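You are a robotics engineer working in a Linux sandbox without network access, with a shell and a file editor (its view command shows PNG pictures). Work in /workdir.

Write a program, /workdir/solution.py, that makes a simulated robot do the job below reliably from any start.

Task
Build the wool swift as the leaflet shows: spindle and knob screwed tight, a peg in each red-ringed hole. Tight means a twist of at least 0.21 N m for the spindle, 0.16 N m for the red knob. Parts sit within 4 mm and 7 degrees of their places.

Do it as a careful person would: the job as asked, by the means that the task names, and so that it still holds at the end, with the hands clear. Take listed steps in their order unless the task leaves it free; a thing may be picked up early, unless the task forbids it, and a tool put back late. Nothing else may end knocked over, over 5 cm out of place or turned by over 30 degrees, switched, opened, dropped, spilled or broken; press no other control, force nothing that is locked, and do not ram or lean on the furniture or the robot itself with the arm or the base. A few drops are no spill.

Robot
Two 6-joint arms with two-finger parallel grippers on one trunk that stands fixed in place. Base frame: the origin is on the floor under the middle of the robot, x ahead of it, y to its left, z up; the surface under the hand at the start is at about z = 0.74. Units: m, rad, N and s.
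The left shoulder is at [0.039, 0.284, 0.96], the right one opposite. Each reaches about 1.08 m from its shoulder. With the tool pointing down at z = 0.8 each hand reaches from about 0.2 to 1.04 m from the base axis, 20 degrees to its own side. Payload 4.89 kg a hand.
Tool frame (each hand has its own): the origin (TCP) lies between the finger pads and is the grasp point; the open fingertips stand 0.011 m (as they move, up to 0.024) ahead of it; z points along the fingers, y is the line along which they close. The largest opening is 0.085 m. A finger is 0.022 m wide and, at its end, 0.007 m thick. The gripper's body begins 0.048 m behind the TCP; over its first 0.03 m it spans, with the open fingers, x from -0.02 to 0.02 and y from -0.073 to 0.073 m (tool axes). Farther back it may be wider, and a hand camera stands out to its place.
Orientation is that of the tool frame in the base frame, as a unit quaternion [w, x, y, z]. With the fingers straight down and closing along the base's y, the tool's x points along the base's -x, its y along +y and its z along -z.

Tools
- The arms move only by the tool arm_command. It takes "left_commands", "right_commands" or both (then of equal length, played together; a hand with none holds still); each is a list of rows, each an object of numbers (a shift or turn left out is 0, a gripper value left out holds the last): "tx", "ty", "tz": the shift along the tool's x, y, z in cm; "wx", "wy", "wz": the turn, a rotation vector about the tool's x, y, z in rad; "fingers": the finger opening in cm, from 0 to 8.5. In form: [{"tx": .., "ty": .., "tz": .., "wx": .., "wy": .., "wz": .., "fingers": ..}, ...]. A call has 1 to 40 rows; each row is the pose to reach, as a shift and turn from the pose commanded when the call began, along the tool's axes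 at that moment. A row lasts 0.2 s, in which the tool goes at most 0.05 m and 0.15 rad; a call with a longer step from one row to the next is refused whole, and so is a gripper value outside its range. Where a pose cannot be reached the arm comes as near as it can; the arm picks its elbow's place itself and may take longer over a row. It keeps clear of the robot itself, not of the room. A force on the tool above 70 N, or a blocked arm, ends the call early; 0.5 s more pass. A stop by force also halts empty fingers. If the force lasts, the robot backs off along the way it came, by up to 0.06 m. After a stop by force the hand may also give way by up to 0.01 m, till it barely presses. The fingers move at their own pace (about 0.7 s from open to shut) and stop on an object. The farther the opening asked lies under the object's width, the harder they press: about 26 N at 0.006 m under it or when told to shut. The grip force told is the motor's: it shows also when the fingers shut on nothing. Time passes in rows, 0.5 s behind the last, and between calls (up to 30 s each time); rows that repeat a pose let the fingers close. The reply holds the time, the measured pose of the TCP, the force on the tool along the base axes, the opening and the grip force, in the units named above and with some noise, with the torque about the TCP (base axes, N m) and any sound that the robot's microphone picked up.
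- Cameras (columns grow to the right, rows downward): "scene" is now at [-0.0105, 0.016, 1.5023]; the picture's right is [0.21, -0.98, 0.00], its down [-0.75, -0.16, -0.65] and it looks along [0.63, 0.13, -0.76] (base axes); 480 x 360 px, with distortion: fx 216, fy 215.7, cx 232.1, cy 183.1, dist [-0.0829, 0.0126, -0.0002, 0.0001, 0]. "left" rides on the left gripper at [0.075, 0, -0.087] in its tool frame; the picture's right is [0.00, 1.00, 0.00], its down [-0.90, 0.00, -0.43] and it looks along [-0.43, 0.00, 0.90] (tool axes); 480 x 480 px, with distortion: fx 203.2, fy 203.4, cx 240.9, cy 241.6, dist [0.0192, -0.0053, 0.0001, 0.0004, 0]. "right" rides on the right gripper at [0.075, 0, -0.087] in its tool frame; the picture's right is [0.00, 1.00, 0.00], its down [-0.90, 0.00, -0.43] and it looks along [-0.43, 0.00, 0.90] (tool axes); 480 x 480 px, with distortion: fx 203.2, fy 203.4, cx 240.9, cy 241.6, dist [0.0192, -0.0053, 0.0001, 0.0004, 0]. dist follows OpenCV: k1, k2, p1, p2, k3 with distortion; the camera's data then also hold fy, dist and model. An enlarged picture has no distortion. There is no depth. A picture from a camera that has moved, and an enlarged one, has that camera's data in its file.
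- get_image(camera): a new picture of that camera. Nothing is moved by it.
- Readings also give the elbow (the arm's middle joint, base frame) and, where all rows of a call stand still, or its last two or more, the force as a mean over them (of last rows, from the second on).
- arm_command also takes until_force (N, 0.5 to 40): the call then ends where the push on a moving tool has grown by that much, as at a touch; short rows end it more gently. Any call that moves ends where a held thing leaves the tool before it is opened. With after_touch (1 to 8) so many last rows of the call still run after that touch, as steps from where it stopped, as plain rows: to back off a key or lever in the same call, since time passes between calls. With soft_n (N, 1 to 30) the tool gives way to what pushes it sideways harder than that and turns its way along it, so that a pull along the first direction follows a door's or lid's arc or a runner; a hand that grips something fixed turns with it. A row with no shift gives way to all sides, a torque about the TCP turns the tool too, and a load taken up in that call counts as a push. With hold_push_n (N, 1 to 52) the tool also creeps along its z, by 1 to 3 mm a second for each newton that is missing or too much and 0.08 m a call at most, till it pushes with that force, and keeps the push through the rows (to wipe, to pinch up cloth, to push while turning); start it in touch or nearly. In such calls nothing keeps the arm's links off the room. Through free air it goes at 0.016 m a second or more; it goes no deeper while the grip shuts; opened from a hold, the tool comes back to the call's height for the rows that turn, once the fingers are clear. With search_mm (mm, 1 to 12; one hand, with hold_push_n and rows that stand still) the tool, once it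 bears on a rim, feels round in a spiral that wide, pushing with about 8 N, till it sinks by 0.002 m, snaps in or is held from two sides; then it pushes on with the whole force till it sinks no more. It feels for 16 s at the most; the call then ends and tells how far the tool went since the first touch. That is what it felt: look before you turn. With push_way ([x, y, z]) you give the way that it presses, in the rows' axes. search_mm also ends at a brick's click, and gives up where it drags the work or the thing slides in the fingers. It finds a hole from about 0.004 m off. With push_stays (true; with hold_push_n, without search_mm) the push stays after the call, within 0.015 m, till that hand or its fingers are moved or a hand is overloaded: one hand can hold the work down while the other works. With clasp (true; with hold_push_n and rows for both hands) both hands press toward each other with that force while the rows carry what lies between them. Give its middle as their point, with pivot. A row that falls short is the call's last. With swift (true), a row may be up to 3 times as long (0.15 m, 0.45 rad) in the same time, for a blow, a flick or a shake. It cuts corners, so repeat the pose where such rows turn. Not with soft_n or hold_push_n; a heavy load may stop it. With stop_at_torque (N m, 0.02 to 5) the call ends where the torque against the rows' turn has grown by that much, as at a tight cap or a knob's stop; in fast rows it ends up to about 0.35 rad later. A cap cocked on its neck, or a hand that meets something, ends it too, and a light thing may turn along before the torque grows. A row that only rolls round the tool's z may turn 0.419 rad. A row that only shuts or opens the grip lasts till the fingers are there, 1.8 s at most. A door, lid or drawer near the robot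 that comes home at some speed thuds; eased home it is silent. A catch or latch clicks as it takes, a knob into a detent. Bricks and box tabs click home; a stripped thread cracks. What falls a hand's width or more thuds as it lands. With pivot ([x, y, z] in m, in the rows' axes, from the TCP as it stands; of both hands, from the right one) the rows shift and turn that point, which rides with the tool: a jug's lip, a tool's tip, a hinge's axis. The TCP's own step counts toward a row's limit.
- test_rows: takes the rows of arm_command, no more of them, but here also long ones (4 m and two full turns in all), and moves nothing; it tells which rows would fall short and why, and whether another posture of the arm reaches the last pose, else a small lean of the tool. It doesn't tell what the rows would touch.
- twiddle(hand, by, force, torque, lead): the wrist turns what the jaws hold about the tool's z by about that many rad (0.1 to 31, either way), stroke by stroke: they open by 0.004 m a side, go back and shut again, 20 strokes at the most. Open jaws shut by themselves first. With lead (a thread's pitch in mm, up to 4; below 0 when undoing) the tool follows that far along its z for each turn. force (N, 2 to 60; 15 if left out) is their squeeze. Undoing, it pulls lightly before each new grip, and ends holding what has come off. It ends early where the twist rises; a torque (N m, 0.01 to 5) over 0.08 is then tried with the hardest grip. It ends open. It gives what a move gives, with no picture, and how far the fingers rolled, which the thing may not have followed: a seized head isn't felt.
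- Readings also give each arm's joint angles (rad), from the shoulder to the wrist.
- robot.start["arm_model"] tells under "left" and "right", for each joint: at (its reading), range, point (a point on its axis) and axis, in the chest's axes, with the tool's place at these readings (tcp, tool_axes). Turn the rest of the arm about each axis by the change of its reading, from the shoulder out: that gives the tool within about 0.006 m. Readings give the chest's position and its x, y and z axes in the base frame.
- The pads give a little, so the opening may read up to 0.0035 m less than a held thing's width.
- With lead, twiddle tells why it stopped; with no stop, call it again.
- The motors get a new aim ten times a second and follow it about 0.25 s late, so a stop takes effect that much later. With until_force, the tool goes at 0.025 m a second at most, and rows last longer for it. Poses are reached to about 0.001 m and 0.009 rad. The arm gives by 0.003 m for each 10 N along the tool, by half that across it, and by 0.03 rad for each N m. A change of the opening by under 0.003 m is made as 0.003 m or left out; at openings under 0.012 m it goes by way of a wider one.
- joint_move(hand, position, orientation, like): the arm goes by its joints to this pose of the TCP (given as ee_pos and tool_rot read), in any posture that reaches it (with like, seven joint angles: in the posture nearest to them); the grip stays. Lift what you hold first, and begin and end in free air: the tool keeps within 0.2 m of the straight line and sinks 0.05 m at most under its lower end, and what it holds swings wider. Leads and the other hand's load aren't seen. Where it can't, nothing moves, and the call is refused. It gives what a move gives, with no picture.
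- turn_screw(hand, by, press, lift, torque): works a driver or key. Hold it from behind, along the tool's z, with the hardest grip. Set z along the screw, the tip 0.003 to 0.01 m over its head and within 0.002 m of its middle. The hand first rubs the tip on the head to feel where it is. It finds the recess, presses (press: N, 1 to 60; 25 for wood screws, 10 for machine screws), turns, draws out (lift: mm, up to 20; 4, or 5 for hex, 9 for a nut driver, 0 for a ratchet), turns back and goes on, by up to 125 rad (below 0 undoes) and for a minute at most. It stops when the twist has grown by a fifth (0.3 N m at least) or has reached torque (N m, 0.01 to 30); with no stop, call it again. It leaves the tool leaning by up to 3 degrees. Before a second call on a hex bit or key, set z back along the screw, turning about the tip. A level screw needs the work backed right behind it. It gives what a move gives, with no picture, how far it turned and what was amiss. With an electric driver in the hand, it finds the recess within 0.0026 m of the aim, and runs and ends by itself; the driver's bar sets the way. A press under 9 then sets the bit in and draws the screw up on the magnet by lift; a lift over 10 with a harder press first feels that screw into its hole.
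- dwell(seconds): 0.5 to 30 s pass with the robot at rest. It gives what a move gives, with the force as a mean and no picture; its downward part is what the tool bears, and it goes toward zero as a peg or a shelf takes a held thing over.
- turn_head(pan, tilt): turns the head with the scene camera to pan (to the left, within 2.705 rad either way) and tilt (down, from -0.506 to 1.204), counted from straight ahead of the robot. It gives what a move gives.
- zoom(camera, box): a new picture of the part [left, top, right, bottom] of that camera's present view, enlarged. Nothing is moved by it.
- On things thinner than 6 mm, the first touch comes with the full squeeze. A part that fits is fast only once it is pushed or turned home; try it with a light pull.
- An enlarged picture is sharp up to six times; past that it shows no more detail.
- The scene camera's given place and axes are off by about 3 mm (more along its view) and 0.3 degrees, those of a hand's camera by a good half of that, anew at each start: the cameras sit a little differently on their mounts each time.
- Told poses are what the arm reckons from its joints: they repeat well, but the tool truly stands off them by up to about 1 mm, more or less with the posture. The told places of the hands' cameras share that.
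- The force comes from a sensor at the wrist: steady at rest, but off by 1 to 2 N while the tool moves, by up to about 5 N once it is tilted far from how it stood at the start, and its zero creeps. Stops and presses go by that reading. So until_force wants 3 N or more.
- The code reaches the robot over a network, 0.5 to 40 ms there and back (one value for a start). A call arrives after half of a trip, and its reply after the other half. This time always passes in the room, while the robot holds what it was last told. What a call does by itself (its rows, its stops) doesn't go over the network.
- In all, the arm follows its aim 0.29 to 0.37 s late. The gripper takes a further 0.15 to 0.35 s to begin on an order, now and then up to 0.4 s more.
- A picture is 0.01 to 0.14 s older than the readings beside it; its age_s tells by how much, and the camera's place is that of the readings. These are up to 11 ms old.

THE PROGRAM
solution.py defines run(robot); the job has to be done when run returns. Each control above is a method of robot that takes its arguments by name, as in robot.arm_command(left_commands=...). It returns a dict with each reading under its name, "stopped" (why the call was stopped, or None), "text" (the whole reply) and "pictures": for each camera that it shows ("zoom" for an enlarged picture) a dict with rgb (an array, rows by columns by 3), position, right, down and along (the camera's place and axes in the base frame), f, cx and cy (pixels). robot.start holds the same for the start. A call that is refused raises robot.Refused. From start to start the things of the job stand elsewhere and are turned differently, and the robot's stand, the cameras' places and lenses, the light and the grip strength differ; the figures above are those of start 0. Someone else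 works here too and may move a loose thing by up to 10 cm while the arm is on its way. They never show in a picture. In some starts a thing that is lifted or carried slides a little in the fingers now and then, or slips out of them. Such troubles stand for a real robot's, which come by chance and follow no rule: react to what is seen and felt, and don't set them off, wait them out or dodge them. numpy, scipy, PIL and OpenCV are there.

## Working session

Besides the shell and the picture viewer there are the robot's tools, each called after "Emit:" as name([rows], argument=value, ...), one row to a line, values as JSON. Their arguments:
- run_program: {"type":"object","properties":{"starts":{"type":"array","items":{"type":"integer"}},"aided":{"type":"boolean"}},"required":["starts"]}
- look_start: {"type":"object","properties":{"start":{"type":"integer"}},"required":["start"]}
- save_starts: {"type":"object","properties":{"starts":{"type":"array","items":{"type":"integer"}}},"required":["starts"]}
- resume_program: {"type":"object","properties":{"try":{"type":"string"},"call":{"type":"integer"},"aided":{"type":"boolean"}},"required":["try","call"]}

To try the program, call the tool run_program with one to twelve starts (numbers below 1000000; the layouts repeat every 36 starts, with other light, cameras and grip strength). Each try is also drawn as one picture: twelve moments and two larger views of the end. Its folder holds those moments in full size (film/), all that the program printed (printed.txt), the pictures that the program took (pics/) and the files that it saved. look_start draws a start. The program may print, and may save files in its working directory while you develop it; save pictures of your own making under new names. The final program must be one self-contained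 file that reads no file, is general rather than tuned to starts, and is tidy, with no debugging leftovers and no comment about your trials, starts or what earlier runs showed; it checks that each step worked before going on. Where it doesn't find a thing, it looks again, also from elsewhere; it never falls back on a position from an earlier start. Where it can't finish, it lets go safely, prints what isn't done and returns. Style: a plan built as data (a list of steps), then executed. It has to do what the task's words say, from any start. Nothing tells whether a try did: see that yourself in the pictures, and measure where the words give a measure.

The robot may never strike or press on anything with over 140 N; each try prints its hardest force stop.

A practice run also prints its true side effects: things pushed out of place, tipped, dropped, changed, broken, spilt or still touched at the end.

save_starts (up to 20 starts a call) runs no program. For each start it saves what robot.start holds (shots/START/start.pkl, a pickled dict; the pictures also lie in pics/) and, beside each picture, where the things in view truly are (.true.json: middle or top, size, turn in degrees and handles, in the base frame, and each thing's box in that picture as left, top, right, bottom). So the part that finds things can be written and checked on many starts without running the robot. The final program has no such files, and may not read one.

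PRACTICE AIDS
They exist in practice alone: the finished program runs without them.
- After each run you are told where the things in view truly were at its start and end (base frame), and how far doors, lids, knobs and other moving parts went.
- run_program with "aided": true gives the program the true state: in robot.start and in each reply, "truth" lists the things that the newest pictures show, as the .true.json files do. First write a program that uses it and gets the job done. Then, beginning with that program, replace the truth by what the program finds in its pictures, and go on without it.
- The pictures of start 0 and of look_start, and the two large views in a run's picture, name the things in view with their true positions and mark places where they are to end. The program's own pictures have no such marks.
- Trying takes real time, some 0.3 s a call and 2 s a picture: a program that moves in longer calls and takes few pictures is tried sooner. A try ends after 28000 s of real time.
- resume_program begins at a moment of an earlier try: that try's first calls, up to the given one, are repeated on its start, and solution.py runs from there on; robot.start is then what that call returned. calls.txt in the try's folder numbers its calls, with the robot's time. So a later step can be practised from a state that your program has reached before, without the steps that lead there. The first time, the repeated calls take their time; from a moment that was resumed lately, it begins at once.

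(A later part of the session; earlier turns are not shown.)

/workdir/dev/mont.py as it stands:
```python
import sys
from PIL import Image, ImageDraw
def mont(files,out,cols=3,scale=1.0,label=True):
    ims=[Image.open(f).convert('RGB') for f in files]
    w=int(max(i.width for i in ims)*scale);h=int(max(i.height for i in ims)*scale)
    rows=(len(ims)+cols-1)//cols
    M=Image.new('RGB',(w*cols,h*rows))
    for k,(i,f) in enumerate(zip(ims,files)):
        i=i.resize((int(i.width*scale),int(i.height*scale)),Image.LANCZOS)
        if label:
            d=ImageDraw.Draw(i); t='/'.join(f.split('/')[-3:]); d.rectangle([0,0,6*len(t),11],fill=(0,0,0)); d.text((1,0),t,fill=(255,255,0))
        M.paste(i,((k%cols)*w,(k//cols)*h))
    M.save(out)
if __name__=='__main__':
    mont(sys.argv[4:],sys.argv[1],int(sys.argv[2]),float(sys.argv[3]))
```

```bash
cd /workdir && cat src/i_builder.py src/j_plan.py
```

```text
# ---------------------------------------------------------------- handling the parts

@dataclass
class Seat:
    """Where a part belongs, in mm and degrees: on which part and where in its frame, how far it sinks
    from the first touch, how far it is then screwed down, and which further parts show the place."""
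    on: str
    place: tuple
    yaw: float = 0.0
    depth: float = 0.0
    thread: float = 0.0
    marks: tuple = ()


@dataclass
class Screwing:
    """How a part is screwed down: where it is held to spin it and to tighten it, how high its underside
    is on its axis in mm, and the twist in N m that makes it tight."""
    spin_hold: Hold
    tight_hold: Hold
    underside: float
    twist: float


LEAD = 1.25
TWIST_MARGIN = 0.17
PECKS = MM * np.array([1.2 * toward(angle) for angle in (0, 120, 240, 60, 180, 300)]
                      + [2.2 * toward(angle) for angle in range(30, 1100, 108)])


class Handler(Mover):
    """Picks parts up, puts them in place and turns them."""

    def __init__(self, robot):
        super().__init__(robot)
        self.planner = Planner(self.bench, self.arms)

    def take(self, part, goals):
        """Finds a part and picks it up. Tells the move that the grip was chosen for."""
        for _ in self.whereabouts(part):
            if succeeds(self.approach, part, goals):
                move = self.planner.plan(part, goals()) or self.dislodge(part, goals)
                if self.grip(part, move):
                    return move
        raise Trouble(f"the {part.name} was not found")

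    def approach(self, part, goals):
        """Brings a hand over a part, turned to take it if there is a grip, and notes exactly where the part is."""
        move = self.planner.plan(part, goals())
        if move:
            self.travel(move.arm, raised(move.tool, 0.05), move.opening)
        if not self.sees(move.arm if move else self.hover(part.pose), part):
            raise Trouble(f"the {part.name} is not seen where it was expected")

    def dislodge(self, part, goals):
        """Rolls a part away from what it lies against, under the fingertips, until it can be taken. Tells the move."""
        for _ in range(4):
            arm, tool, stroke = self.planner.rolling(part)
            self.travel(arm, raised(tool, 0.02), fingers=0)
            arm.feel(raised(tool, -5 * MM), step=2 * MM)
            pressed = raised(arm.aim, -1.5 * MM)
            arm.play([pressed, *arm.leg(pressed, frame(stroke) @ pressed, 2 * MM)])
            arm.move(raised(arm.aim, 0.02), step=4 * MM)
            part.pose = frame(stroke / 2) @ part.pose
            self.approach(part, goals)
            move = self.planner.plan(part, goals())
            if move:
                return move
        raise Trouble(f"the {part.name} does not roll clear")

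    def grip(self, part, move):
        """Comes down on a part, shuts the fingers and lifts it. Tells whether it was still there."""
        arm, planned = move.arm, inverse(move.tool) @ part.pose
        self.travel(arm, raised(move.tool, 0.03), move.opening)
        blocked = arm.feel(move.tool, step=4 * MM) and gap(arm.pose, move.tool) > 3 * MM
        if blocked or not self.sees(arm, part, 4):
            arm.move(raised(move.tool, 0.05))
            return False
        arm.shut_on(move.width, part.name)
        offset = (inverse(arm.pose) @ part.pose - planned)[:3, 3]
        arm.held, arm.grasp = part, frame(offset * (1, 0, 1)) @ planned
        arm.move(raised(arm.aim, 0.035), step=0.008)
        arm.check_load()
        return True

    def fetch(self, part, goals):
        """Picks a part up with a grip that suits its goal, setting it down and taking it anew if need be."""
        for _ in range(4):
            move = self.take(part, goals)
            if move.is_last:
                return move
            self.lay(move.arm, move.goal)
        raise Trouble(f"no good grip on the {part.name} was found")

    def lay(self, arm, goal):
        """Sets the held part down on the table."""
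        self.travel(arm, raised(goal, 0.03) @ inverse(arm.grasp))
        self.check_grasp(arm, self.close_up(arm, goal[:3, 3], 0.07))
        arm.feel(raised(goal, 0.012) @ inverse(arm.grasp), raised(goal, -0.012) @ inverse(arm.grasp))
        arm.check_load()
        if arm.load[2, 3] - goal[2, 3] > LEAD_OF_TIPS + 2 * MM:
            raise Trouble(f"something is in the way of the {arm.held.name}")
        arm.held.pose = raised(arm.load, goal[2, 3] - arm.load[2, 3])
        self.let_go(arm)

    def let_go(self, arm):
        """Opens the fingers and rises until they are clear of the part and of the spindle."""
        arm.release()
        if arm is self.holder:
            self.holder = None
        arm.move(arm.within_reach(raised(arm.aim, max(self.bench.top_near(arm.pose) + 0.05 - arm.pose[2, 3], 0.03))),
                 step=0.015)

    def seat_pose(self, seat, height=0.0):
        """The pose of a part in its seat, or so many mm above it."""
        return self.bench[seat.on].pose @ frame(np.array(seat.place) * MM + Z * height * MM, Z * seat.yaw * DEG)

    def find_seat(self, arm, seat, cover=()):
        """Looks at a seat that some solids may cover, and notes exactly where it is. Tells the picture."""
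        marks = [self.bench[name] for name in (seat.on, *seat.marks)]
        centre = marks[0].pose[:3, 3]
        picture = self.close_up(arm, np.r_[self.seat_pose(seat)[:2, 3], centre[2]], 0.065)
        if arm.held:
            self.check_grasp(arm, picture)
        if not self.track(picture, marks, centre, ((4, 2), (4, 20), (12, 12)), cover):
            raise Trouble(f"the {seat.on} is not where it was")
        return picture

    def insert(self, arm, seat, goal):
        """Lowers the held part into its seat, turned as the goal is, and looks again if it does not go in."""
        def tool(height):
            return self.seat_pose(seat, seat.thread + height) @ turn @ inverse(arm.grasp)

        turn = inverse(self.seat_pose(seat, seat.thread)) @ goal
        self.travel(arm, tool(seat.depth + 14))
        for _ in range(3):
            self.find_seat(arm, seat)
            if gap(arm.pose, tool(seat.depth + 14)) > 6 * MM:
                self.travel(arm, tool(seat.depth + 14))
                self.find_seat(arm, seat)
            arm.settle(tool(seat.depth + 5))
            if self.lower(arm, tool(0), min(2.5, seat.depth / 2) * MM):
                return
            arm.move(tool(seat.depth + 14), step=0.005)
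        raise Trouble(f"the {arm.held.name} does not go in")

    def lower(self, arm, goal, slack):
        """Lowers the hand to a goal, coaxing its part on wherever it catches. Tells whether it got down."""
        beside, caught_at, tries = np.zeros(3), np.inf, None
        while beside is not None:
            arm.feel(frame(beside - Z * 3 * MM) @ goal, step=2 * MM)
            arm.check_load()
            height = arm.pose[2, 3] - goal[2, 3]
            if height < slack:
                return True
            if height < caught_at - 1.5 * MM:
                caught_at, tries = height, self.coax(arm, raised(goal, height), beside)
            beside = next(tries, None)
        return False

    @staticmethod
    def coax(arm, caught, beside):
        """Tries to free a part from a rim, and yields where to press next. A tip is lifted and set down close by.
        A bore is rubbed along a star with a light push, so that it passes over the middle of its shaft."""
        if arm.held.kind.has_tip:
            for peck in beside + PECKS:
                arm.play([frame(peck + Z * 2 * MM) @ caught] * 2)
                yield peck
            return
        for radius, first in ((1.2, 0), (2.2, 0), (1.6, 22)):
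            star = [toward(first + 135 * tip) * radius * MM for tip in range(9)] + [beside]
            arm.play([frame(point - Z * 1.2 * MM) @ caught for point in star for _ in range(2)])
            yield beside

    def confirm(self, arm, part, seat):
        """Looks whether a part is in its seat, and counts it as built if so."""
        seated = Part(part.name, part.kind, self.seat_pose(seat, seat.thread))
        picture = self.find_seat(arm, seat, seated.solids())
        goal = seated.pose = self.seat_pose(seat, seat.thread)
        if not self.track(picture, [seated], goal[:3, 3], ((4,),)) or gap(seated.pose, goal) > 2.5 * MM:
            raise Trouble(f"the {part.name} does not sit in its place")
        part.pose, part.built = goal, True

    def clasp(self, arm, tool, hold, name):
        """Comes down on a part that stays where it is, and shuts the fingers."""
        arm.settle(raised(tool, 0.03))
        if arm.feel(tool, step=3 * MM) and gap(arm.pose, tool) > 3 * MM:
            raise Trouble(f"the {arm.side} hand met something on its way to the {name}")
        arm.rest_moment = arm.moment(self.bench["lower foot"].pose[:3, 3])
        arm.shut_on(hold.width * MM, name)

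    def steady(self):
        """The left hand takes the end of a foot, so that the swift cannot turn along."""
        arm, feet = self.left, [self.bench["lower foot"], self.bench["upper foot"]]
        self.travel(arm, raised(self.planner.steadying(arm, feet), 0.05), FOOT_END.opening)
        if not self.track(self.close_up(arm, feet[0].pose[:3, 3], 0.11), feet, feet[0].pose[:3, 3], enough=0.4):
            raise Trouble("the feet are not where they were")
        tool = self.planner.steadying(arm, feet)
        self.travel(arm, raised(tool, 0.035))
        self.holder = arm
        self.clasp(arm, tool, FOOT_END, "foot")

    def clasp_to_turn(self, part, seat, hold, underside, tilts):
        """The right hand takes a screwed part."""
        arm, planned_at = self.right, part.pose[:3, 3]
        tool = self.planner.turning(arm, part, hold, underside, tilts, self.obstacles(arm, part))
        self.travel(arm, raised(tool, self.bench.top_near(part.pose) + 0.04 - tool[2, 3]), hold.opening)
        self.find_seat(arm, seat)
        self.clasp(arm, frame(part.pose[:3, 3] - planned_at) @ tool, hold, part.name)

    def spin_down(self, part, seat):
        """Spins a part in the right hand's fingers with a light grip, until the twist rises or it should be down.
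        Tells whether it is about down."""
        seated = self.seat_pose(seat)[2, 3]
        turns = max((part.pose[2, 3] - seated) / (LEAD * MM) + 0.5, 1.5)
        while turns > 0.05:
            reply = self.link.call("twiddle", hand="right", by=min(turns * 2 * np.pi, 30.0), force=15, lead=LEAD)
            self.right.lose_aim()
            rolled = reply.get("fingers rolled", 0.0) / (2 * np.pi)
            turns -= rolled
            part.pose = raised(part.pose, -min(rolled * LEAD * MM, part.pose[2, 3] - seated))
            if reply["stopped"] or rolled < 0.02:
                break
        return part.pose[2, 3] - seated < 1.5 * MM

    def tighten(self, part, twist):
        """Turns the gripped part in small steps until it resists with well over the twist, or the stroke ends.
        Tells whether it took the twist."""
        arm, centre = self.right, part.pose[:3, 3]
        start, felt, taken = arm.aim, 0.0, 0.0
        for angle in spread(0, STROKE, 3 * DEG)[1:]:
            arm.play([turned_about(start, centre, -Z * angle)])
            before, felt = felt, arm.moment(centre) - arm.rest_moment
            taken = max(taken, min(before, felt))
            if taken > twist + TWIST_MARGIN:
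                break
        return taken > twist + TWIST_MARGIN / 3

    def lay_aside(self, arm):
        """Sets the held part down at a free place; a peg goes back into its hole in the board."""
        part = arm.held
        part.pose = arm.load
        rise = self.bench.top_near(part.pose, part) + 0.015 - part.skin()[:, 2].min()
        arm.move(raised(arm.aim, max(rise, 0.01)), step=0.006)
        if part.kind is not PEG:
            return self.lay(arm, self.planner.aside(arm))
        seat = Seat("parts board", ON_BOARD[part.name][1], 0, 15)
        goal = self.planner.release_at(arm, self.seat_pose(seat))[1]
        if goal is None:
            raise Trouble(f"there is no room to put the {part.name} back")
        self.insert(arm, seat, goal)
        self.let_go(arm)

    def free(self, arm):
        """Empties a hand. Its part is laid aside or, failing that, lowered gently onto what is under it."""
        part = arm.held
        if part and arm.is_loaded and succeeds(self.lay_aside, arm):
            return
        if arm.held:
            if arm.is_loaded:
                arm.feel(raised(arm.aim, TABLE - 0.01 - carry(arm.load, part.kind.shape.skin)[:, 2].min()))
            part.lose(arm.load)
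        self.let_go(arm)

    def recover(self):
        """Frees both hands after a trouble, and looks where the swift now stands. Tells whether they are free."""
        for arm in sorted((self.right, self.left), key=lambda each: each.held is None):
            any(succeeds(self.free, arm) for _ in range(2))
        are_free = not any(arm.open_to for arm in self.arms)
        if are_free and self.bench["lower foot"].built:
            succeeds(self.find_swift)
        return are_free


class Builder(Handler):
    """The skills that the plan's steps call."""

    def survey(self):
        pictures = []
        for views in SURVEYS:
            pictures += self.overview(views)
            missing = self.bench.read_survey(pictures)
            if not missing:
                return
        raise Trouble(f"not found: {', '.join(missing)}")

    def found(self, name):
        """Lays the first part at a site with room for the whole swift."""
        part = self.bench[name]
        site = self.bench.choose_site(self.left, self.right)
        move = self.fetch(part, lambda: alike(part.kind, site))
        self.lay(move.arm, move.goal)
        if not self.sees(move.arm, part):
            raise Trouble(f"the {name} does not lie where it was put")
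        part.built = True

    def calibrate(self, name):
        """Finds how each hand's camera sits, from views of one part with the wrist rolled differently."""
        part = self.bench[name]
        for arm in sorted(self.arms, key=lambda each: gap(each.pose, part.pose)):
            above = arm.overhead(part.pose[:3, 3] + Z * 0.085)
            pictures = []
            for roll in (-135, -45, 45, 135):
                self.travel(arm, above @ spin(Z * roll * DEG), fingers=85 * MM)
                pictures.append(self.close_up(arm, part.pose[:3, 3], 0.11))
            arm.correction = mount_correction(pictures, part.kind.shape, part.pose, self.bench.solids(part))
        if not self.sees(arm, part):
            raise Trouble(f"the {name} is not where it was")

    def fit(self, name, seat):
        """Puts a part in its seat, and checks that it stays there."""
        part = self.bench[name]
        lost_there = part.pose is None and gap_across(part.lost_at, self.seat_pose(seat)) < 0.04
        if lost_there and succeeds(self.confirm, self.hover(self.seat_pose(seat)), part, seat):
            return
        move = self.fetch(part, lambda: alike(part.kind, self.seat_pose(seat, seat.thread)))
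        self.insert(move.arm, seat, move.goal)
        self.let_go(move.arm)
        part.lose(part.pose)
        self.confirm(move.arm, part, seat)

    def screw(self, name, seat, how):
        """Screws a part down and tightens it, while the other hand holds the feet."""
        part, is_tight = self.bench[name], False
        self.steady()
        for _ in range(4):
            self.clasp_to_turn(part, seat, how.spin_hold, how.underside, TILTS[:1])
            is_down = self.spin_down(part, seat)
            self.let_go(self.right)
            if is_down:
                tilts = TILTS[:1] if how.tight_hold is how.spin_hold else TILTS[:5]
                self.clasp_to_turn(part, seat, how.tight_hold, how.underside, tilts)
                is_tight = self.tighten(part, how.twist)
                self.let_go(self.right)
            if is_tight:
                part.pose = self.seat_pose(seat)
                return self.let_go(self.holder)
        raise Trouble(f"the {name} does not get tight")

    def align(self, name, seat):
        """Turns the swift's arms back to their angle over the feet, if they have spun."""
        bar = self.bench[name]
        on_arms = Seat(name, (0, 0, 0), marks=("pale arm",))
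        for _ in range(3):
            arm = self.hover(bar.pose)
            self.find_seat(arm, on_arms)
            error = wrapped(bearing(self.seat_pose(seat)[:3, 0]) - bearing(bar.pose[:3, 0]), np.pi)
            if abs(error) < 3 * DEG:
                return
            arm, tool = self.planner.swinging(bar, error)
            self.travel(arm, raised(tool, 0.035), ARM_SIDE.opening)
            self.clasp(arm, tool, ARM_SIDE, name)
            arm.play([turned_about(tool, bar.pose[:3, 3], Z * angle) for angle in spread(0, error, 1.5 * DEG)])
            self.bench.shift(bar, turned_about(np.eye(4), bar.pose[:3, 3], Z * error))
            self.let_go(arm)
        raise Trouble("the arms do not stay at their angle")

    def withdraw(self):
        for arm in self.arms:
            self.park(arm)


# ---------------------------------------------------------------- the plan

@dataclass(eq=False)
class Step:
    """What is to be done, by which skill, and whether it may change places with the like steps after it."""
    words: str
    skill: object
    arguments: tuple = ()
    in_any_order: bool = False


def fitting(words, name, seat, in_any_order=False):
    return Step(words, Builder.fit, (name, seat), in_any_order)


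BASE = ("upper foot", "spindle")
CROSS = ("dark arm", "spindle")
SPINDLE_SEAT = Seat("upper foot", (0, 0, 20), 0, 13.5, 7.5, ("lower foot",))
ARM_SEAT = Seat("lower foot", (0, 0, 67), 45, 40, 0, BASE)
KNOB_SEAT = Seat("pale arm", (0, 0, 32), 0, 3.7, 7.7, CROSS)
SPINDLE_SCREWING = Screwing(Hold(30, 8, 12), Hold(1.5, 32, 12), -6, 0.21)
KNOB_SCREWING = Screwing(KNOB.holds[0], KNOB.holds[0], -12.5, 0.16)
PLAN = [
    Step("find the parts", Builder.survey),
    Step("lay the lower foot, notch up", Builder.found, ("lower foot",)),
    Step("check the cameras", Builder.calibrate, ("lower foot",)),
    fitting("lay the upper foot across it", "upper foot", Seat("lower foot", (0, 0, 0), 90, 13)),
    fitting("stand the spindle in the feet", "spindle", SPINDLE_SEAT),
    Step("screw the spindle tight", Builder.screw, ("spindle", SPINDLE_SEAT, SPINDLE_SCREWING)),
    fitting("slide on the wooden spacer", "spacer", Seat("lower foot", (0, 0, 38), 0, 71, 0, BASE)),
    fitting("slide on the bearing ring", "bearing ring", Seat("lower foot", (0, 0, 53.5), 0, 49, 0, BASE)),
    fitting("slide on the dark arm, notch up", "dark arm", ARM_SEAT),
    fitting("lay the pale arm across it", "pale arm", Seat("dark arm", (0, 0, 0), 90, 31, 0, ("spindle",))),
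    fitting("slide on the brass collar", "collar", Seat("pale arm", (0, 0, 13.5), 0, 22, 0, CROSS)),
    fitting("set the red knob on the spindle", "knob", KNOB_SEAT),
    Step("screw the knob tight", Builder.screw, ("knob", KNOB_SEAT, KNOB_SCREWING)),
    Step("set the arms between the feet", Builder.align, ("dark arm", ARM_SEAT)),
    fitting("put in peg 1", "peg 1", Seat("dark arm", (RED_RING, 0, 9), 0, 15), in_any_order=True),
    fitting("put in peg 2", "peg 2", Seat("dark arm", (-RED_RING, 0, 9), 0, 15), in_any_order=True),
    fitting("put in peg 3", "peg 3", Seat("pale arm", (RED_RING, 0, 9), 0, 15), in_any_order=True),
    fitting("put in peg 4", "peg 4", Seat("pale arm", (-RED_RING, 0, 9), 0, 15), in_any_order=True),
    Step("check the arms' angle", Builder.align, ("dark arm", ARM_SEAT)),
    Step("move the hands clear", Builder.withdraw),
]
TRIES = 5


def run(robot):
    """Carries out the plan. After a trouble the hands are freed and the step is tried again, if need be later."""
    builder, steps, failures = Builder(robot), list(PLAN), dict.fromkeys(PLAN, 0)
    while steps:
        step = steps[0]
        if succeeds(step.skill, builder, *step.arguments):
            print(f"Done: {steps.pop(0).words}.")
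            continue
        failures[step] += 1
        if not builder.recover() or failures[step] == TRIES:
            succeeds(builder.withdraw)
            print(f"Not done: {'; '.join(each.words for each in steps)}.")
            return
        if step.in_any_order and failures[step] > 1:
            steps.insert(sum(each.in_any_order for each in steps) - 1, steps.pop(0))
```

```bash
cd /workdir && ls dev && cat dev/mk.sh dev/resume.sh dev/drop.py dev/t_28.py dev/t_lean.py dev/t_spot.py
```

```text
a.png
b.png
c.png
dbg.py
drop.py
e1.py
e10.py
e2.py
e3.py
e4.py
e5.py
e6.py
e7.py
e8.py
e9.py
ed.py
ends.py
fake.py
lay.py
lay2.py
lg.sh
lint.py
ls.sh
m1.py
m10.py
m11.py
m12.py
m13.py
m14.py
m15.py
m2.py
m3.py
m4.py
m5.py
m6.py
m7.py
m8.py
m9.py
mk.sh
mont.py
n1.py
n10.py
n2.py
n3.py
n4.py
n5.py
n6.py
n7.py
n8.py
n9.py
o1.py
o2.py
o3.py
o4.py
o5.py
off.py
p1.py
p2.py
p3.py
p4.py
pecks.py
resume.sh
solution_v1.py
solution_v2.py
start4.py
strip.py
sub.py
t_28.py
t_lean.py
t_lean2.py
t_lean3.py
t_peg.py
t_peg2.py
t_peg3.py
t_peg4.py
t_spot.py
trace.py
vis.py
x.sh
xlib.py
#!/bin/bash
cd /workdir; cat src/*.py dev/trace.py "$@" > solution.py; python3 -c "import ast;ast.parse(open('solution.py').read())"
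#!/bin/bash
# resume.sh "RUN:CALLS RUN:CALLS" [extra files]
cd /workdir; list="$1"; shift
python3 - $list > /tmp/resume_state.py <<'P'
import sys,pickle,zlib,base64,glob,numpy as np
out=[]
for a in sys.argv[1:]:
    run,c=a.split(':'); d=glob.glob(f'/workdir/runs/{run}')[0]
    st=pickle.load(open(f'{d}/state{c}.pkl','rb'))
    st['start']['pictures']={k:{**v,'rgb':np.zeros_like(v['rgb'])} for k,v in st['start']['pictures'].items()}
    t=[float(l.split()[1]) for l in open(f'{d}/calls.txt') if l.split()[0]==c]
    out.append((t[0],st))
print("import zlib,base64\nRESUMES=pickle.loads(zlib.decompress(base64.b64decode(%r)))"%base64.b64encode(zlib.compress(pickle.dumps(out))))
P
dev/mk.sh /tmp/resume_state.py "$@"

# ---- development: provoked drops
import random
DROPPED=set(); ONLY=globals().get('ONLY'); SEED=globals().get('SEED',0); SHARE=globals().get('SHARE',(0.05,0.8)); KEEP=globals().get('KEEP',())
@wrap(Arm,'move')
def _(g,s,*w,**k):
    if s.held and len(w)>1 and s.held.name not in DROPPED and (not ONLY or s.held.name in ONLY) and gap(s.pose,w[-1])>0.08:
        name=s.held.name; DROPPED.add(name)
        if name in KEEP:
            g(s,*w,**k); log('KEEP',name); raise Trouble('TEST')
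        share=random.Random(f"{SEED}{name}{_D['start']['left_ee_pos']}").uniform(*SHARE)
        poses=[]
        for a,b in itertools.pairwise([s.aim,*w]): poses+=s.leg(a,b,0.04)
        n=int(len(poses)*share); poses=poses[:n+4]
        if n>12: s.play(poses[:n-8]); poses=poses[n-8:]; n=8
        rows=[]
        for i,pose in enumerate(poses):
            c=inverse(s.aim)@pose; rows.append(dict(zip(ROW_KEYS,np.r_[c[:3,3]*100,turn_of(c)].tolist())))
            if i>=n: rows[-1]['fingers']=100*s.width+0.8
        s.link.call('arm_command',**{f'{s.side}_commands':rows}); s.lose_aim(); s.play([s.aim],fingers=0)
        log('DROP',name,f'{share:.2f}',np.round(s.load[:3,3],3)); b=_D['b']
        pickle.dump(dict(parts={n:(None if p is s.held else p.pose,p.built) for n,p in b.bench.parts.items()},lost={n:(s.load if p is s.held else p.lost_at) for n,p in b.bench.parts.items() if p is s.held or p.pose is None},front=b.bench.edges,corr=[x.correction for x in b.arms],start=_D['start'],calls=_D['calls'],words=_D['words']),open(f"state{_D['calls']}.pkl",'wb'))
        raise Trouble('TEST')
    return g(s,*w,**k)
src=open('/workdir/dev/t_lean.py').read().split("if __name__")[0]; exec(src)
def pic2(run,n):
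    P,tool=pic(run,n,0.085); Q=Picture(data_of(run,n),None,P.hand); return Q
run='047_start28'
b=Bench(); print(b.read_survey([pic2(run,n) for n in (4,5,7,8,12,13,16,17)]),b.edges)
for k in ON_TABLE: print(k,b[k].pose[:3,3],bearing(b[k].pose[:3,0])/DEG)
part=b['lower foot']; last=raised(part.pose,0.04); part.lose(last)
Ps=[pic2(run,n) for n in (38,39,41,42)]
b.review(Ps,part)
for k in ON_TABLE:
    if b[k].pose is not None: print(' ',k,b[k].pose[:3,3])
rest=raised(part.kind.rests[0],TABLE); view=TopView(Ps,level_of(part.kind,rest)); view.blank(b.skin(part))
for g in itertools.islice(view.candidates(part.kind,rest),6):
    near=Ps; f=match(near,[(part.kind.shape,g)],(),g[:3,3],flat_twists(part.kind,g,6),HEIGHT_PLAY); p=f.motion@g
    print(g[:3,3],round(bearing(g[:3,0])/DEG),b.may_rest(part,g),f'sup {f.support:.2f} col {colour_share(near,part.kind,p):.2f} side {side_agrees(near,part.kind,p)}',p[:3,3],[round(match([q],[(part.kind.shape,g)],(),g[:3,3],flat_twists(part.kind,g,6),HEIGHT_PLAY).support,2) for q in Ps])
for p in b.spot(Ps,part,LIFTS,last)[:5]: print('spot',p[:3,3],round(bearing(p[:3,0])/DEG),round(angle_between(p[:3,2],Z)/DEG))
g=next(view.candidates(part.kind,rest)); f=match(Ps,[(part.kind.shape,g)],(),g[:3,3],flat_twists(part.kind,g,6),HEIGHT_PLAY)
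save('/tmp/t28.png',hstack([draw(q,[(part.kind.shape,f.motion@g)],k=1.3) for q in Ps[1:3]]))
exec(open('/workdir/dev/off.py').read())
def mount_of(run):
    d=json.load(open(glob.glob(f'/workdir/runs/{run}/pics/000_left.json')[0]))
    M=np.eye(4); M[:3,3]=(0.075,0,-0.087); M[:3,:3]=np.array([[0,1,0],[-0.9,0,-0.43],[-0.43,0,0.9]]).T
    u,_,v=np.linalg.svd(M[:3,:3]); M[:3,:3]=u@v
    a=json.load(open(f'/workdir/runs/{run}/pics/000_left.json'))
    T=frame(a['position']); T[:3,:3]=np.stack([a['right'],a['down'],a['along']],-1)
    M[:3,:3]=DOWN[:3,:3].T@T[:3,:3]
    return M
def pic(run,n,opening):
    d=data_of(run,n); P=Picture(d,np.eye(4),[]); tool=P.told@inverse(mount_of(run))
    P.hand=[s.moved(tool) for s in hand_solids(opening)]
    return P,tool
if __name__=='__main__':
  ims=[]
  for n in (369,386,424,462,464,503):
    P,tool=pic('044_start22',n,0.0175)
    load=frame(carry(tool,Z*9*MM)-Z*76*MM)
    pads=carry(tool,Z*15*MM)
    print(n,'tool z',tool[:3,2])
    for shift,turn in (((2,2,0),(0,1.5,0)),((8,3,8),(0,12,0)),((2,2,0),(12,12,0)),((4,2,4),(12,12,0))):
        t=time.time()
        f=match([P],[(PEG.shape,load)],[],pads,twists_of(tool,shift,turn),twists_of(tool,(0,0,0.3),(0.3,0,0.3)))
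        rel=inverse(tool)@f.motion@tool
        print('  ',shift,turn,f'sup {f.support:.2f} turn',dg(turn_of(rel)),'tip',mm(carry(inverse(tool)@f.motion@load,-Z*15*MM)),'head',mm(carry(inverse(tool)@f.motion@load,Z*76*MM)),f'{time.time()-t:.2f}s')
        if turn==(12,12,0) and shift==(4,2,4): ims.append(draw(P,[(PEG.shape,f.motion@load)],k=0.8))
  save('/tmp/lean.png',grid(ims,3))
exec(open('/workdir/dev/off.py').read())
import re
old={'__name__':'old'}; sys.modules['old']=type(sys)('old'); old=sys.modules['old'].__dict__; exec(open('/workdir/dev/solution_v1.py').read(),old)
seen=set()
for log in sorted(glob.glob('/workdir/runs/0[34]*/log.txt')):
    run=log.split('/')[-2]
    for line in open(log):
        m=re.search(r'spot (peg \d) p(\d+)-(\d+)',line)
        if not m or int(m[3])-int(m[2])>3: continue
        Ps=[shot(run,n) for n in range(int(m[2]),int(m[3])+1)]; d=Ps[0].d
        T=[np.array(t['centre']) for p in Ps for t in p.d['truth'] or [] if t['name']=='peg']
        out=[]
        for g in (old,G):
            b=g['Bench'](); b.edges=(0.3,-0.45,0.8)
            for k,(p,bu) in d['parts'].items(): b[k].pose,b[k].built=p,bu
            last=d['tool'].copy(); last[2,3]=0.8; b[m[1]].lose(last)
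            r=b.spot(Ps,b[m[1]],LIFTS,last)
            out.append(' '.join(f'{min([np.linalg.norm(carry(p,Z*0.0345)-c) for c in T] or [9])*1000:.0f}' for p in r[:3]))
        print(run,m[0],'| old',out[0],'| new',out[1],flush=True)
```

```bash
cd /workdir && cat dev/trace.py dev/off.py dev/ed.py dev/lg.sh dev/ls.sh; ls runs | tail -40
```

```text
# ---- development tracing
import pickle,traceback,time
np.set_printoptions(precision=4,suppress=True,linewidth=200)
LOG=open('log.txt','w'); T0=time.time(); _D={'n':0,'link':None,'calls':0,'b':None}
def log(*a):
    l=_D['link']; LOG.write(f"[{_D['calls']} {l.state['time_s'] if l else 0:.0f}s] "+' '.join(map(str,a))+'\n'); LOG.flush()
def print(*a): log('>>',*a)
def mm(v): return '('+' '.join(f'{x*1000:.1f}' for x in np.atleast_1d(v))+')'
def dg(v): return '('+' '.join(f'{x/DEG:.1f}' for x in np.atleast_1d(v))+')'
TN={'spacer':'wooden spacer','collar':'brass collar','knob':'red knob'}
def terr(part,pose=None):
    pose=part.pose if pose is None else pose
    T=[t for t in _D['link'].state.get('truth') or [] if t['name']==TN.get(part.name,part.name.split(' ')[0] if part.kind is PEG else part.name)]
    if not T or pose is None: return ''
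    c=carry(pose,Z*(0.025 if part.kind is SPINDLE else 0.0345 if part.kind is PEG else 0))
    t=min(T,key=lambda t:np.linalg.norm(c-t['centre']))
    return 'err'+mm(c-t['centre'])+(f" yaw{wrapped(bearing(pose[:3,0])-t['yaw']*DEG,np.pi)/DEG:.1f}" if not part.kind.is_round else '')+(f" tilt{t['tilt']}" if t['tilt'] else '')
def wrap(cls,name):
    def deco(f):
        g=getattr(cls,name); setattr(cls,name,lambda *a,**k:f(g,*a,**k))
    return deco
@wrap(Link,'call')
def _(g,s,control,**k):
    _D['link']=s; r=g(s,control,**k); _D['calls']+=1
    if r.get('stopped') and 'changed by as much' not in r['stopped']: log('  STOP',control,r['stopped'][:150])
    for line in r['text'].split('\n'):
        if line.strip() and 'of its own' not in line and not line.startswith(('time_s','left_','right_','chest','head pan','stopped','fingers rolled','strokes','right joints','left joints')) and line[:25] not in _D.setdefault('said',[])[-1:]: _D['said'].append(line[:25] if control in('zoom','dwell') else ''); log('  TEXT',line[:150])
    if control=='twiddle': log('  twiddle',round(k['by'],1),r['text'].split('head pan')[1][22:].replace('\n',' | ')[:200],'z',r['right_ee_pos'][2])
    return r
@wrap(Arm,'zoom')
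def _(g,s,box):
    p=g(s,box); _D['n']+=1; p.n=_D['n']
    pickle.dump(dict(n=len([f for f in _D.setdefault('z',[])]),told=p.told,pose=p.pose,focal=p.focal,centre=p.centre,rgb=cv2.imencode('.png',s.link.state['pictures']['zoom']['rgb'])[1],tool=s.pose,opening=s.opening,side=s.side,grasp=s.grasp,held=s.held and s.held.name,parts={n:(q.pose,q.built) for n,q in _D['b'].bench.parts.items()},truth=s.link.state.get('truth')),open(f'p{p.n:03d}.pkl','wb')); return p
_match=match; LAST=[]
def match(pictures,bodies,others,centre,wide,fine):
    f=_match(pictures,bodies,others,centre,wide,fine); f.dims=wide; LAST.append((f,bodies,others,centre)); return f
def overlay(picture,tag):
    if not hasattr(picture,'ov'):
        picture.ov=np.ascontiguousarray(cv2.resize((np.clip(picture.rgb,0,1)*255).astype(np.uint8),None,fx=1.5,fy=1.5,interpolation=cv2.INTER_CUBIC)[:,:,::-1]); picture.fn=f"ov{picture.n:03d}.jpg"; picture.ty=0
    f,bodies,others,centre=max(LAST,key=lambda e:e[0].support)
    v=EdgeProfiles(picture,[(s,f.motion@p) for s,p in bodies],others,MM)
    if len(v.points):
        off,tr=v.nearest(0.3*MM)
        for px,t in zip(v.pixels,tr): cv2.circle(picture.ov,tuple(np.rint(((px+0.5)*1.5-0.5)*8).astype(int).tolist()),10,(0,255,0) if t>0.25 else (0,0,255),-1,cv2.LINE_AA,3)
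    picture.ty+=18; cv2.putText(picture.ov,f'{tag} {f.support:.2f}',(4,picture.ty+10),0,0.55,(255,0,255),2); cv2.imwrite(picture.fn,picture.ov,[1,85]); return picture.fn[:-4]
@wrap(Mover,'track')
def _(g,s,picture,parts,centre,*a,**k):
    LAST.clear(); r=g(s,picture,parts,centre,*a,**k); f=best_of(e[0] for e in LAST)
    log('  track',overlay(picture,parts[0].name),parts[0].name,'OK' if r else 'NO',f'{f.support:.2f}/{f.strokes}',mm(carry(f.motion,centre)-centre),dg(turn_of(f.motion)[2]),terr(parts[0]),'' if r else f'colour {colour_share([picture],parts[0].kind,f.motion@parts[0].pose,s.bench.solids(*parts)):.2f}'); return r
@wrap(Mover,'check_grasp')
def _(g,s,arm,picture):
    LAST.clear(); before=arm.grasp
    try: g(s,arm,picture)
    finally: log('  grasp',overlay(picture,'held'),arm.held.name,*[f'{e[0].support:.2f}/{e[0].strokes}' for e in LAST],mm((arm.grasp-before)[:3,3]),dg(turn_of(arm.grasp@inverse(before))),terr(arm.held,arm.load))
@wrap(Arm,'feel')
def _(g,s,*w,**k):
    r=g(s,*w,**k); log('  feel',s.side[0],k.get('force',4),'hit' if r else 'free',mm((s.pose-w[-1])[:3,3]),'F',np.round(s.reading('contact_force')).astype(int)); return r
@wrap(Arm,'settle')
def _(g,s,goal):
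    c=_D['calls']; g(s,goal); e=inverse(goal)@s.pose
    if _D['calls']-c>1: log('  settle',_D['calls']-c,mm(e[:3,3]),dg(turn_of(e)))
@wrap(Arm,'shut_on')
def _(g,s,*a):
    try: g(s,*a)
    finally: log('  shut',s.side[0],mm(s.opening),s.reading('grasp_force'))
def yaws(): return ' '.join(f"{t['name']}:{t['yaw']:.0f}/{t['centre'][2]}" for t in _D['link'].state.get('truth') or [] if t['name'] in('spindle','red knob','lower foot','dark arm'))
FELT=[]
@wrap(Arm,'moment')
def _(g,s,c):
    r=g(s,c); FELT.append(r-s.rest_moment); return r
@wrap(Handler,'tighten')
def _(g,s,*a):
    FELT.clear(); y=yaws(); r=g(s,*a); log('  tighten',r,f'zero {s.right.rest_moment:.2f}',' '.join(f'{x*100:.0f}' for x in FELT),'|',y,'->',yaws()); return r
@wrap(Bench,'shift')
def _(g,s,part,moved):
    d=carry(moved,part.pose[:3,3])-part.pose[:3,3]
    if np.linalg.norm(d)>0.012: log('  MOVED',part.name,mm(d),dg(turn_of(moved)[2]))
    g(s,part,moved)
@wrap(Planner,'plan')
def _(g,s,part,*a):
    m=g(s,part,*a)
    if m is None: log('  plan NONE',part.name,np.round(part.pose[:3,3],3)); return m
    log('  plan',part.name,f"{m.arm.side[0]} w{m.width*1000:.0f}/{m.opening*1000:.0f} lean{angle_between(m.tool[:3,2],-Z)/DEG:.0f} yaw{bearing(-m.tool[:3,0])/DEG:.0f}",np.round(part.pose[:3,3],3),'' if m.is_last else f'VIA {np.round(m.goal[:2,3],2)}'); return m
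@wrap(Planner,'rolling')
def _(g,s,part):
    r=g(s,part); log('  roll',part.name,r[0].side,mm(r[2]),terr(part)); return r
@wrap(Bench,'spot')
def _(g,s,pictures,part,lifts=(0,),near=None):
    t=time.process_time(); r=g(s,pictures,part,lifts,near)
    if len(lifts)>1: log('  spot',part.name,f'p{pictures[0].n}-{pictures[-1].n} {time.process_time()-t:.0f}s',*[f'{np.round(p[:3,3],3)} {terr(part,p)};' for p in r[:2]],'' if r else [(t['centre'],t['tilt']) for t in _D['link'].state.get('truth') or [] if t['name'].split()[-1] in part.name])
    return r
@wrap(Mover,'sees')
def _(g,s,arm,part,*a):
    r=g(s,arm,part,*a)
    if LAST and len(getattr(LAST[-1][0],'dims',[]))>4: log('  loose',part.name,r,f'{LAST[-1][0].support:.2f}',f'tilt {angle_between(part.pose[:3,2],Z)/DEG:.0f}',terr(part))
    return r
_mc=mount_correction
def mount_correction(*a):
    c=_mc(*a); log('  mount',mm(c[:3,3]),np.round(turn_of(c)/DEG,2)); return c
@wrap(Handler,'__init__')
def _(g,s,robot):
    R=min(RESUMES,key=lambda e:abs(e[0]-robot.start['time_s']))[1] if globals().get('RESUMES') else None
    if R:
        now=dict(robot.start); first=R['start']
        class Old: start=first
        g(s,Old); s.link.robot=robot; s.link.state.update(now); [x.lose_aim() for x in s.arms]; _D['calls']=R['calls']; s.bench.edges=R['front'] if isinstance(R['front'],tuple) else (R['front'],-0.45,0.8); _D['start']=first
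        for n,(p,built) in R['parts'].items(): s.bench[n].pose,s.bench[n].built=p,built
        for n,p in R.get('lost',{}).items(): s.bench[n].lose(p)
        _D['words']=R['words']
        for x,c in zip(s.arms,R['corr']): x.correction=c
        PLAN[:]=[p for i,p in enumerate(PLAN) if (not s.bench[p.arguments[0]].built if p.in_any_order else i>[f'Done: {p.words}.' for p in PLAN].index(R['words']))]
    else:
        g(s,robot); st={k:v for k,v in robot.start.items() if k!='truth'}
        st['pictures']={k:{**{kk:vv for kk,vv in v.items() if kk!='truth'},'rgb':np.zeros_like(v['rgb'])} for k,v in st['pictures'].items() if k!='scene'}; _D['start']=st
    _D['b']=s
    if globals().get('UNTIL'): del PLAN[[UNTIL in p.words for p in PLAN].index(True)+1:]
_print=print
def print(*a):
    _print(*a,f'(wall {time.time()-T0:.0f} cpu {time.process_time():.0f})' if str(a[0]).startswith('Done') else ''); b=_D['b']
    if b and str(a[0]).startswith('Done'):
        _D['words']=a[0]
        pickle.dump(dict(parts={n:(p.pose,p.built) for n,p in b.bench.parts.items()},front=b.bench.edges,corr=[x.correction for x in b.arms],start=_D['start'],calls=_D['calls'],words=a[0]),open(f"state{_D['calls']}.pkl",'wb'))
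_run=run
def run(robot):
    try: _run(robot)
    except Exception:
        log('CRASH','\n'.join(l for l in traceback.format_exc().split('\n') if 'lambda' not in l and '^^' not in l and 'File' not in l)[-700:])
    import builtins; LL=open('log.txt').read().strip().split('\n'); builtins.print(sum('>> Trouble' in l for l in LL),'troubles;',LL[-1][:160])
import glob,pickle,json,sys,time
import numpy as np
np.set_printoptions(precision=4,suppress=True,linewidth=200)
def source():
    return ''.join(open(f).read() for f in sorted(glob.glob('/workdir/src/*.py')))
G={'__name__':'__main__'}
exec(compile(source(),'solution','exec'),G)
globals().update({k:v for k,v in G.items() if not k.startswith('__')})
def truth(s):
    T={}
    for f in glob.glob(f'/workdir/shots/{s}/pics/*.true.json'):
        for t in json.load(open(f))['things']: T[(t['name'],tuple(t['centre']))]=t
    return list(T.values())
def survey(s):
    out=pickle.load(open(f'/workdir/runs/007_start{s}/survey.pkl','rb'))
    return [Picture(d,np.eye(4),[x.moved(p) for x in hand_solids(w)]) for side,d,p,w in out]
STARTS=[1,2,3,4,5,6,8,10,12,14,16,17]
def u8(a): return (np.clip(a,0,1)*255).astype(np.uint8)
def save(p,im): cv2.imwrite(p,np.ascontiguousarray(im[:,:,::-1]))
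def vstack(ims):
    w=max(i.shape[1] for i in ims); return np.vstack([np.pad(i,((0,4),(0,w-i.shape[1]),(0,0))) for i in ims])
def hstack(ims):
    h=max(i.shape[0] for i in ims); return np.hstack([np.pad(i,((0,h-i.shape[0]),(0,4),(0,0))) for i in ims])
def grid(ims,c): return vstack([hstack(ims[i:i+c]) for i in range(0,len(ims),c)])
from PIL import Image
def data_of(run,n):
    f=glob.glob(f'/workdir/runs/{run}*/pics/{n:03d}_zoom.json')[0]
    d=json.load(open(f)); d['rgb']=np.array(Image.open(f[:-5]+'.png').convert('RGB')); return d
def draw(picture,bodies,others=(),k=1.5,base=None):
    im=np.ascontiguousarray(cv2.resize(u8(picture.rgb),None,fx=k,fy=k,interpolation=cv2.INTER_CUBIC)) if base is None else base
    v=EdgeProfiles(picture,bodies,others,MM); off,tr=v.nearest(0.3*MM)
    for px,t in zip(v.pixels,tr): cv2.circle(im,tuple(np.rint(((px+0.5)*k-0.5)*8).astype(int).tolist()),10,(0,255,0) if t>0.25 else (255,0,0),-1,cv2.LINE_AA,3)
    return im
def mm(v): return '('+' '.join(f'{x*1000:.1f}' for x in np.atleast_1d(v))+')'
def dg(v): return '('+' '.join(f'{x/DEG:.2f}' for x in np.atleast_1d(v))+')'
def shot(run,n):
    d=pickle.load(open(glob.glob(f'/workdir/runs/{run}*/p{n:03d}.pkl')[0],'rb')); t=d['told']
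    P=Picture(dict(position=t[:3,3],right=t[:3,0],down=t[:3,1],along=t[:3,2],f=d['focal'],cx=d['centre'][0],cy=d['centre'][1],rgb=cv2.imdecode(d['rgb'],1)),inverse(t)@d['pose'],[s.moved(d['tool']) for s in hand_solids(d['opening'])])
    P.d=d; P.bench=Bench()
    for k,(p,b) in d['parts'].items(): P.bench[k].pose,P.bench[k].built=p,b
    return P
RUNS={int(f.split('start')[1]):f.split('/')[-1] for f in sorted(glob.glob('/workdir/runs/03[0-3]_start*'))}
def shot(run,n):
    d=pickle.load(open((glob.glob(f'/workdir/runs/{run}/p{n:03d}.pkl') or glob.glob(f'/workdir/runs/{run}*/p{n:03d}.pkl'))[0],'rb')); t=d['told']; c=inverse(t)@d['pose']
    P=Picture(dict(position=t[:3,3],right=t[:3,0],down=t[:3,1],along=t[:3,2],f=d['focal'],cx=d['centre'][0],cy=d['centre'][1],rgb=cv2.imdecode(d['rgb'],1)),None if np.allclose(d['pose'],t) else c,[s.moved(d['tool']) for s in hand_solids(d['opening'])])
    P.d=d; P.bench=Bench()
    for k,(p,b) in d['parts'].items(): P.bench[k].pose,P.bench[k].built=p,b
    return P
import os; os.chdir('/workdir')
def S(f,a,b):
    s=open('src/'+f).read(); assert s.count(a)==1,(f,a,s.count(a)); open('src/'+f,'w').write(s.replace(a,b))
def B(f,a,b,new):
    s=open('src/'+f).read(); assert s.count(a)==1,(f,a,s.count(a)); i=s.index(a); j=s.index(b,i) if b else len(s); open('src/'+f,'w').write(s[:i]+new+s[j:])
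#!/bin/bash
# lg.sh RUNGLOB [pattern]
for f in /workdir/runs/$1/log.txt; do echo "== $f"; grep -v "of its own" $f | grep -E "${2:-Trouble|Looking|MOVED|STOP|TEXT|tighten|CRASH|Not done| NO }" | cut -c1-${3:-200}; done
#!/bin/bash
cd /workdir; d=$(ls -d runs/${1:-*} | tail -1); echo $d
grep -E "DROP|KEEP|>>|spot|roll|loose|MOVED|STOP|NONE|VIA|CRASH|Error" $d/log.txt | grep -v "Trouble: TEST" | cut -c1-${2:-150} | head -${3:-70}
033_start15
033_start16
033_start17
033_start18
033_start19
034_start15
034_start18
035_start15
035_start18
035_start37
035_start38
036_start15
036_start18
037_start37
037_start38
038_start11
039_start11
040_start11
041_start37
042_start37
043_start43
043_start46
044_start20
044_start21
044_start22
044_start23
045_start22
045_start23
046_start24
046_start25
046_start26
046_start27
047_start28
047_start29
047_start30
047_start31
048_start32
048_start33
048_start34
048_start35
```

```bash
cd /workdir && cat runs/048_start33/printed.txt | tail -25; cat runs/048_start34/printed.txt | tail -25; sed -n 245,275p runs/048_start33/calls.txt | cut -c1-150; ls runs/048_start33 runs/048_start33/film; python3 dev/mont.py /tmp/f.png 3 1.0 runs/048_start33/pics/{294,295,297,298,311}_zoom.png runs/048_start34/pics/{310,311,313,314}_zoom.png
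```

```text
Done: find the parts.
Done: lay the lower foot, notch up.
Done: check the cameras.
Done: lay the upper foot across it.
Done: stand the spindle in the feet.
Done: screw the spindle tight.
Done: slide on the wooden spacer.
Done: slide on the bearing ring.
Done: slide on the dark arm, notch up.
Trouble: the left arm was stopped on its way: stopped in row 8 (left hand): the held thing left the tool; the commanded pose is now the measured one.
Looking for the pale arm.
Done: lay the pale arm across it.
Trouble: the right arm was stopped on its way: stopped in row 12 (right hand): the held thing left the tool; the commanded pose is now the measured one.
Trouble: the collar does not sit in its place.
Looking for the collar.
Trouble: the collar is not seen where it was expected.
Trouble: the collar is not seen where it was expected.
Trouble: there is no room to take the collar.
Trouble: there is no room to take the collar.
Trouble: there is no room to take the collar.
Trouble: there is no room to take the collar.
Not done: slide on the brass collar; set the red knob on the spindle; screw the knob tight; set the arms between the feet; put in peg 1; put in peg 2; put in peg 3; put in peg 4; check the arms' angle; move the hands clear.
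Trouble: the right arm does not reach far enough.
Trouble: the right arm does not reach far enough.
Trouble: the peg 1 was not found.
Looking for the peg 1.
Trouble: the peg 1 is not seen where it was expected.
Trouble: the peg 1 is not seen where it was expected.
Trouble: the peg 1 is not seen where it was expected.
Trouble: the peg 1 is not seen where it was expected.
Trouble: the peg 1 is not seen where it was expected.
Trouble: the peg 1 is not seen where it was expected.
Trouble: the peg 1 is not seen where it was expected.
Trouble: the peg 1 is not seen where it was expected.
Trouble: the peg 1 is not seen where it was expected.
Trouble: the peg 1 was not found.
Looking for the peg 1.
Trouble: the peg 1 is not seen where it was expected.
Trouble: the peg 1 is not seen where it was expected.
Trouble: the peg 1 is not seen where it was expected.
Trouble: the peg 1 is not seen where it was expected.
Trouble: the peg 1 is not seen where it was expected.
Trouble: the peg 1 is not seen where it was expected.
Trouble: the right arm does not reach far enough.
Trouble: the peg 1 is not seen where it was expected.
Trouble: the peg 1 was not found.
Not done: put in peg 1; check the arms' angle; move the hands clear.
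245 723.0 s zoom
246 725.5 s arm_command
247 727.8 s arm_command
248 727.8 s zoom
249 729.8 s arm_command
250 731.9 s arm_command
251 735.9 s arm_command
252 737.4 s arm_command
253 739.1 s arm_command
254 740.8 s arm_command
255 747.0 s arm_command
256 751.6 s arm_command
257 751.6 s zoom
258 751.6 s zoom
259 756.0 s arm_command
260 756.0 s zoom
261 756.0 s zoom
262 760.5 s arm_command
263 760.5 s zoom
264 762.5 s arm_command
265 762.5 s zoom
266 765.8 s arm_command
267 765.8 s zoom
268 765.8 s zoom
269 770.2 s arm_command
270 770.2 s zoom
271 770.2 s zoom
272 781.5 s arm_command
273 781.5 s zoom
274 790.6 s arm_command
275 790.6 s zoom
runs/048_start33:
calls.txt
film
film.png
pics
printed.txt
solution.py

runs/048_start33/film:
00_0s.png
01_42s.png
02_67s.png
03_93s.png
04_123s.png
05_152s.png
06_196s.png
07_414s.png
08_516s.png
09_607s.png
10_762s.png
11_903s.png
```

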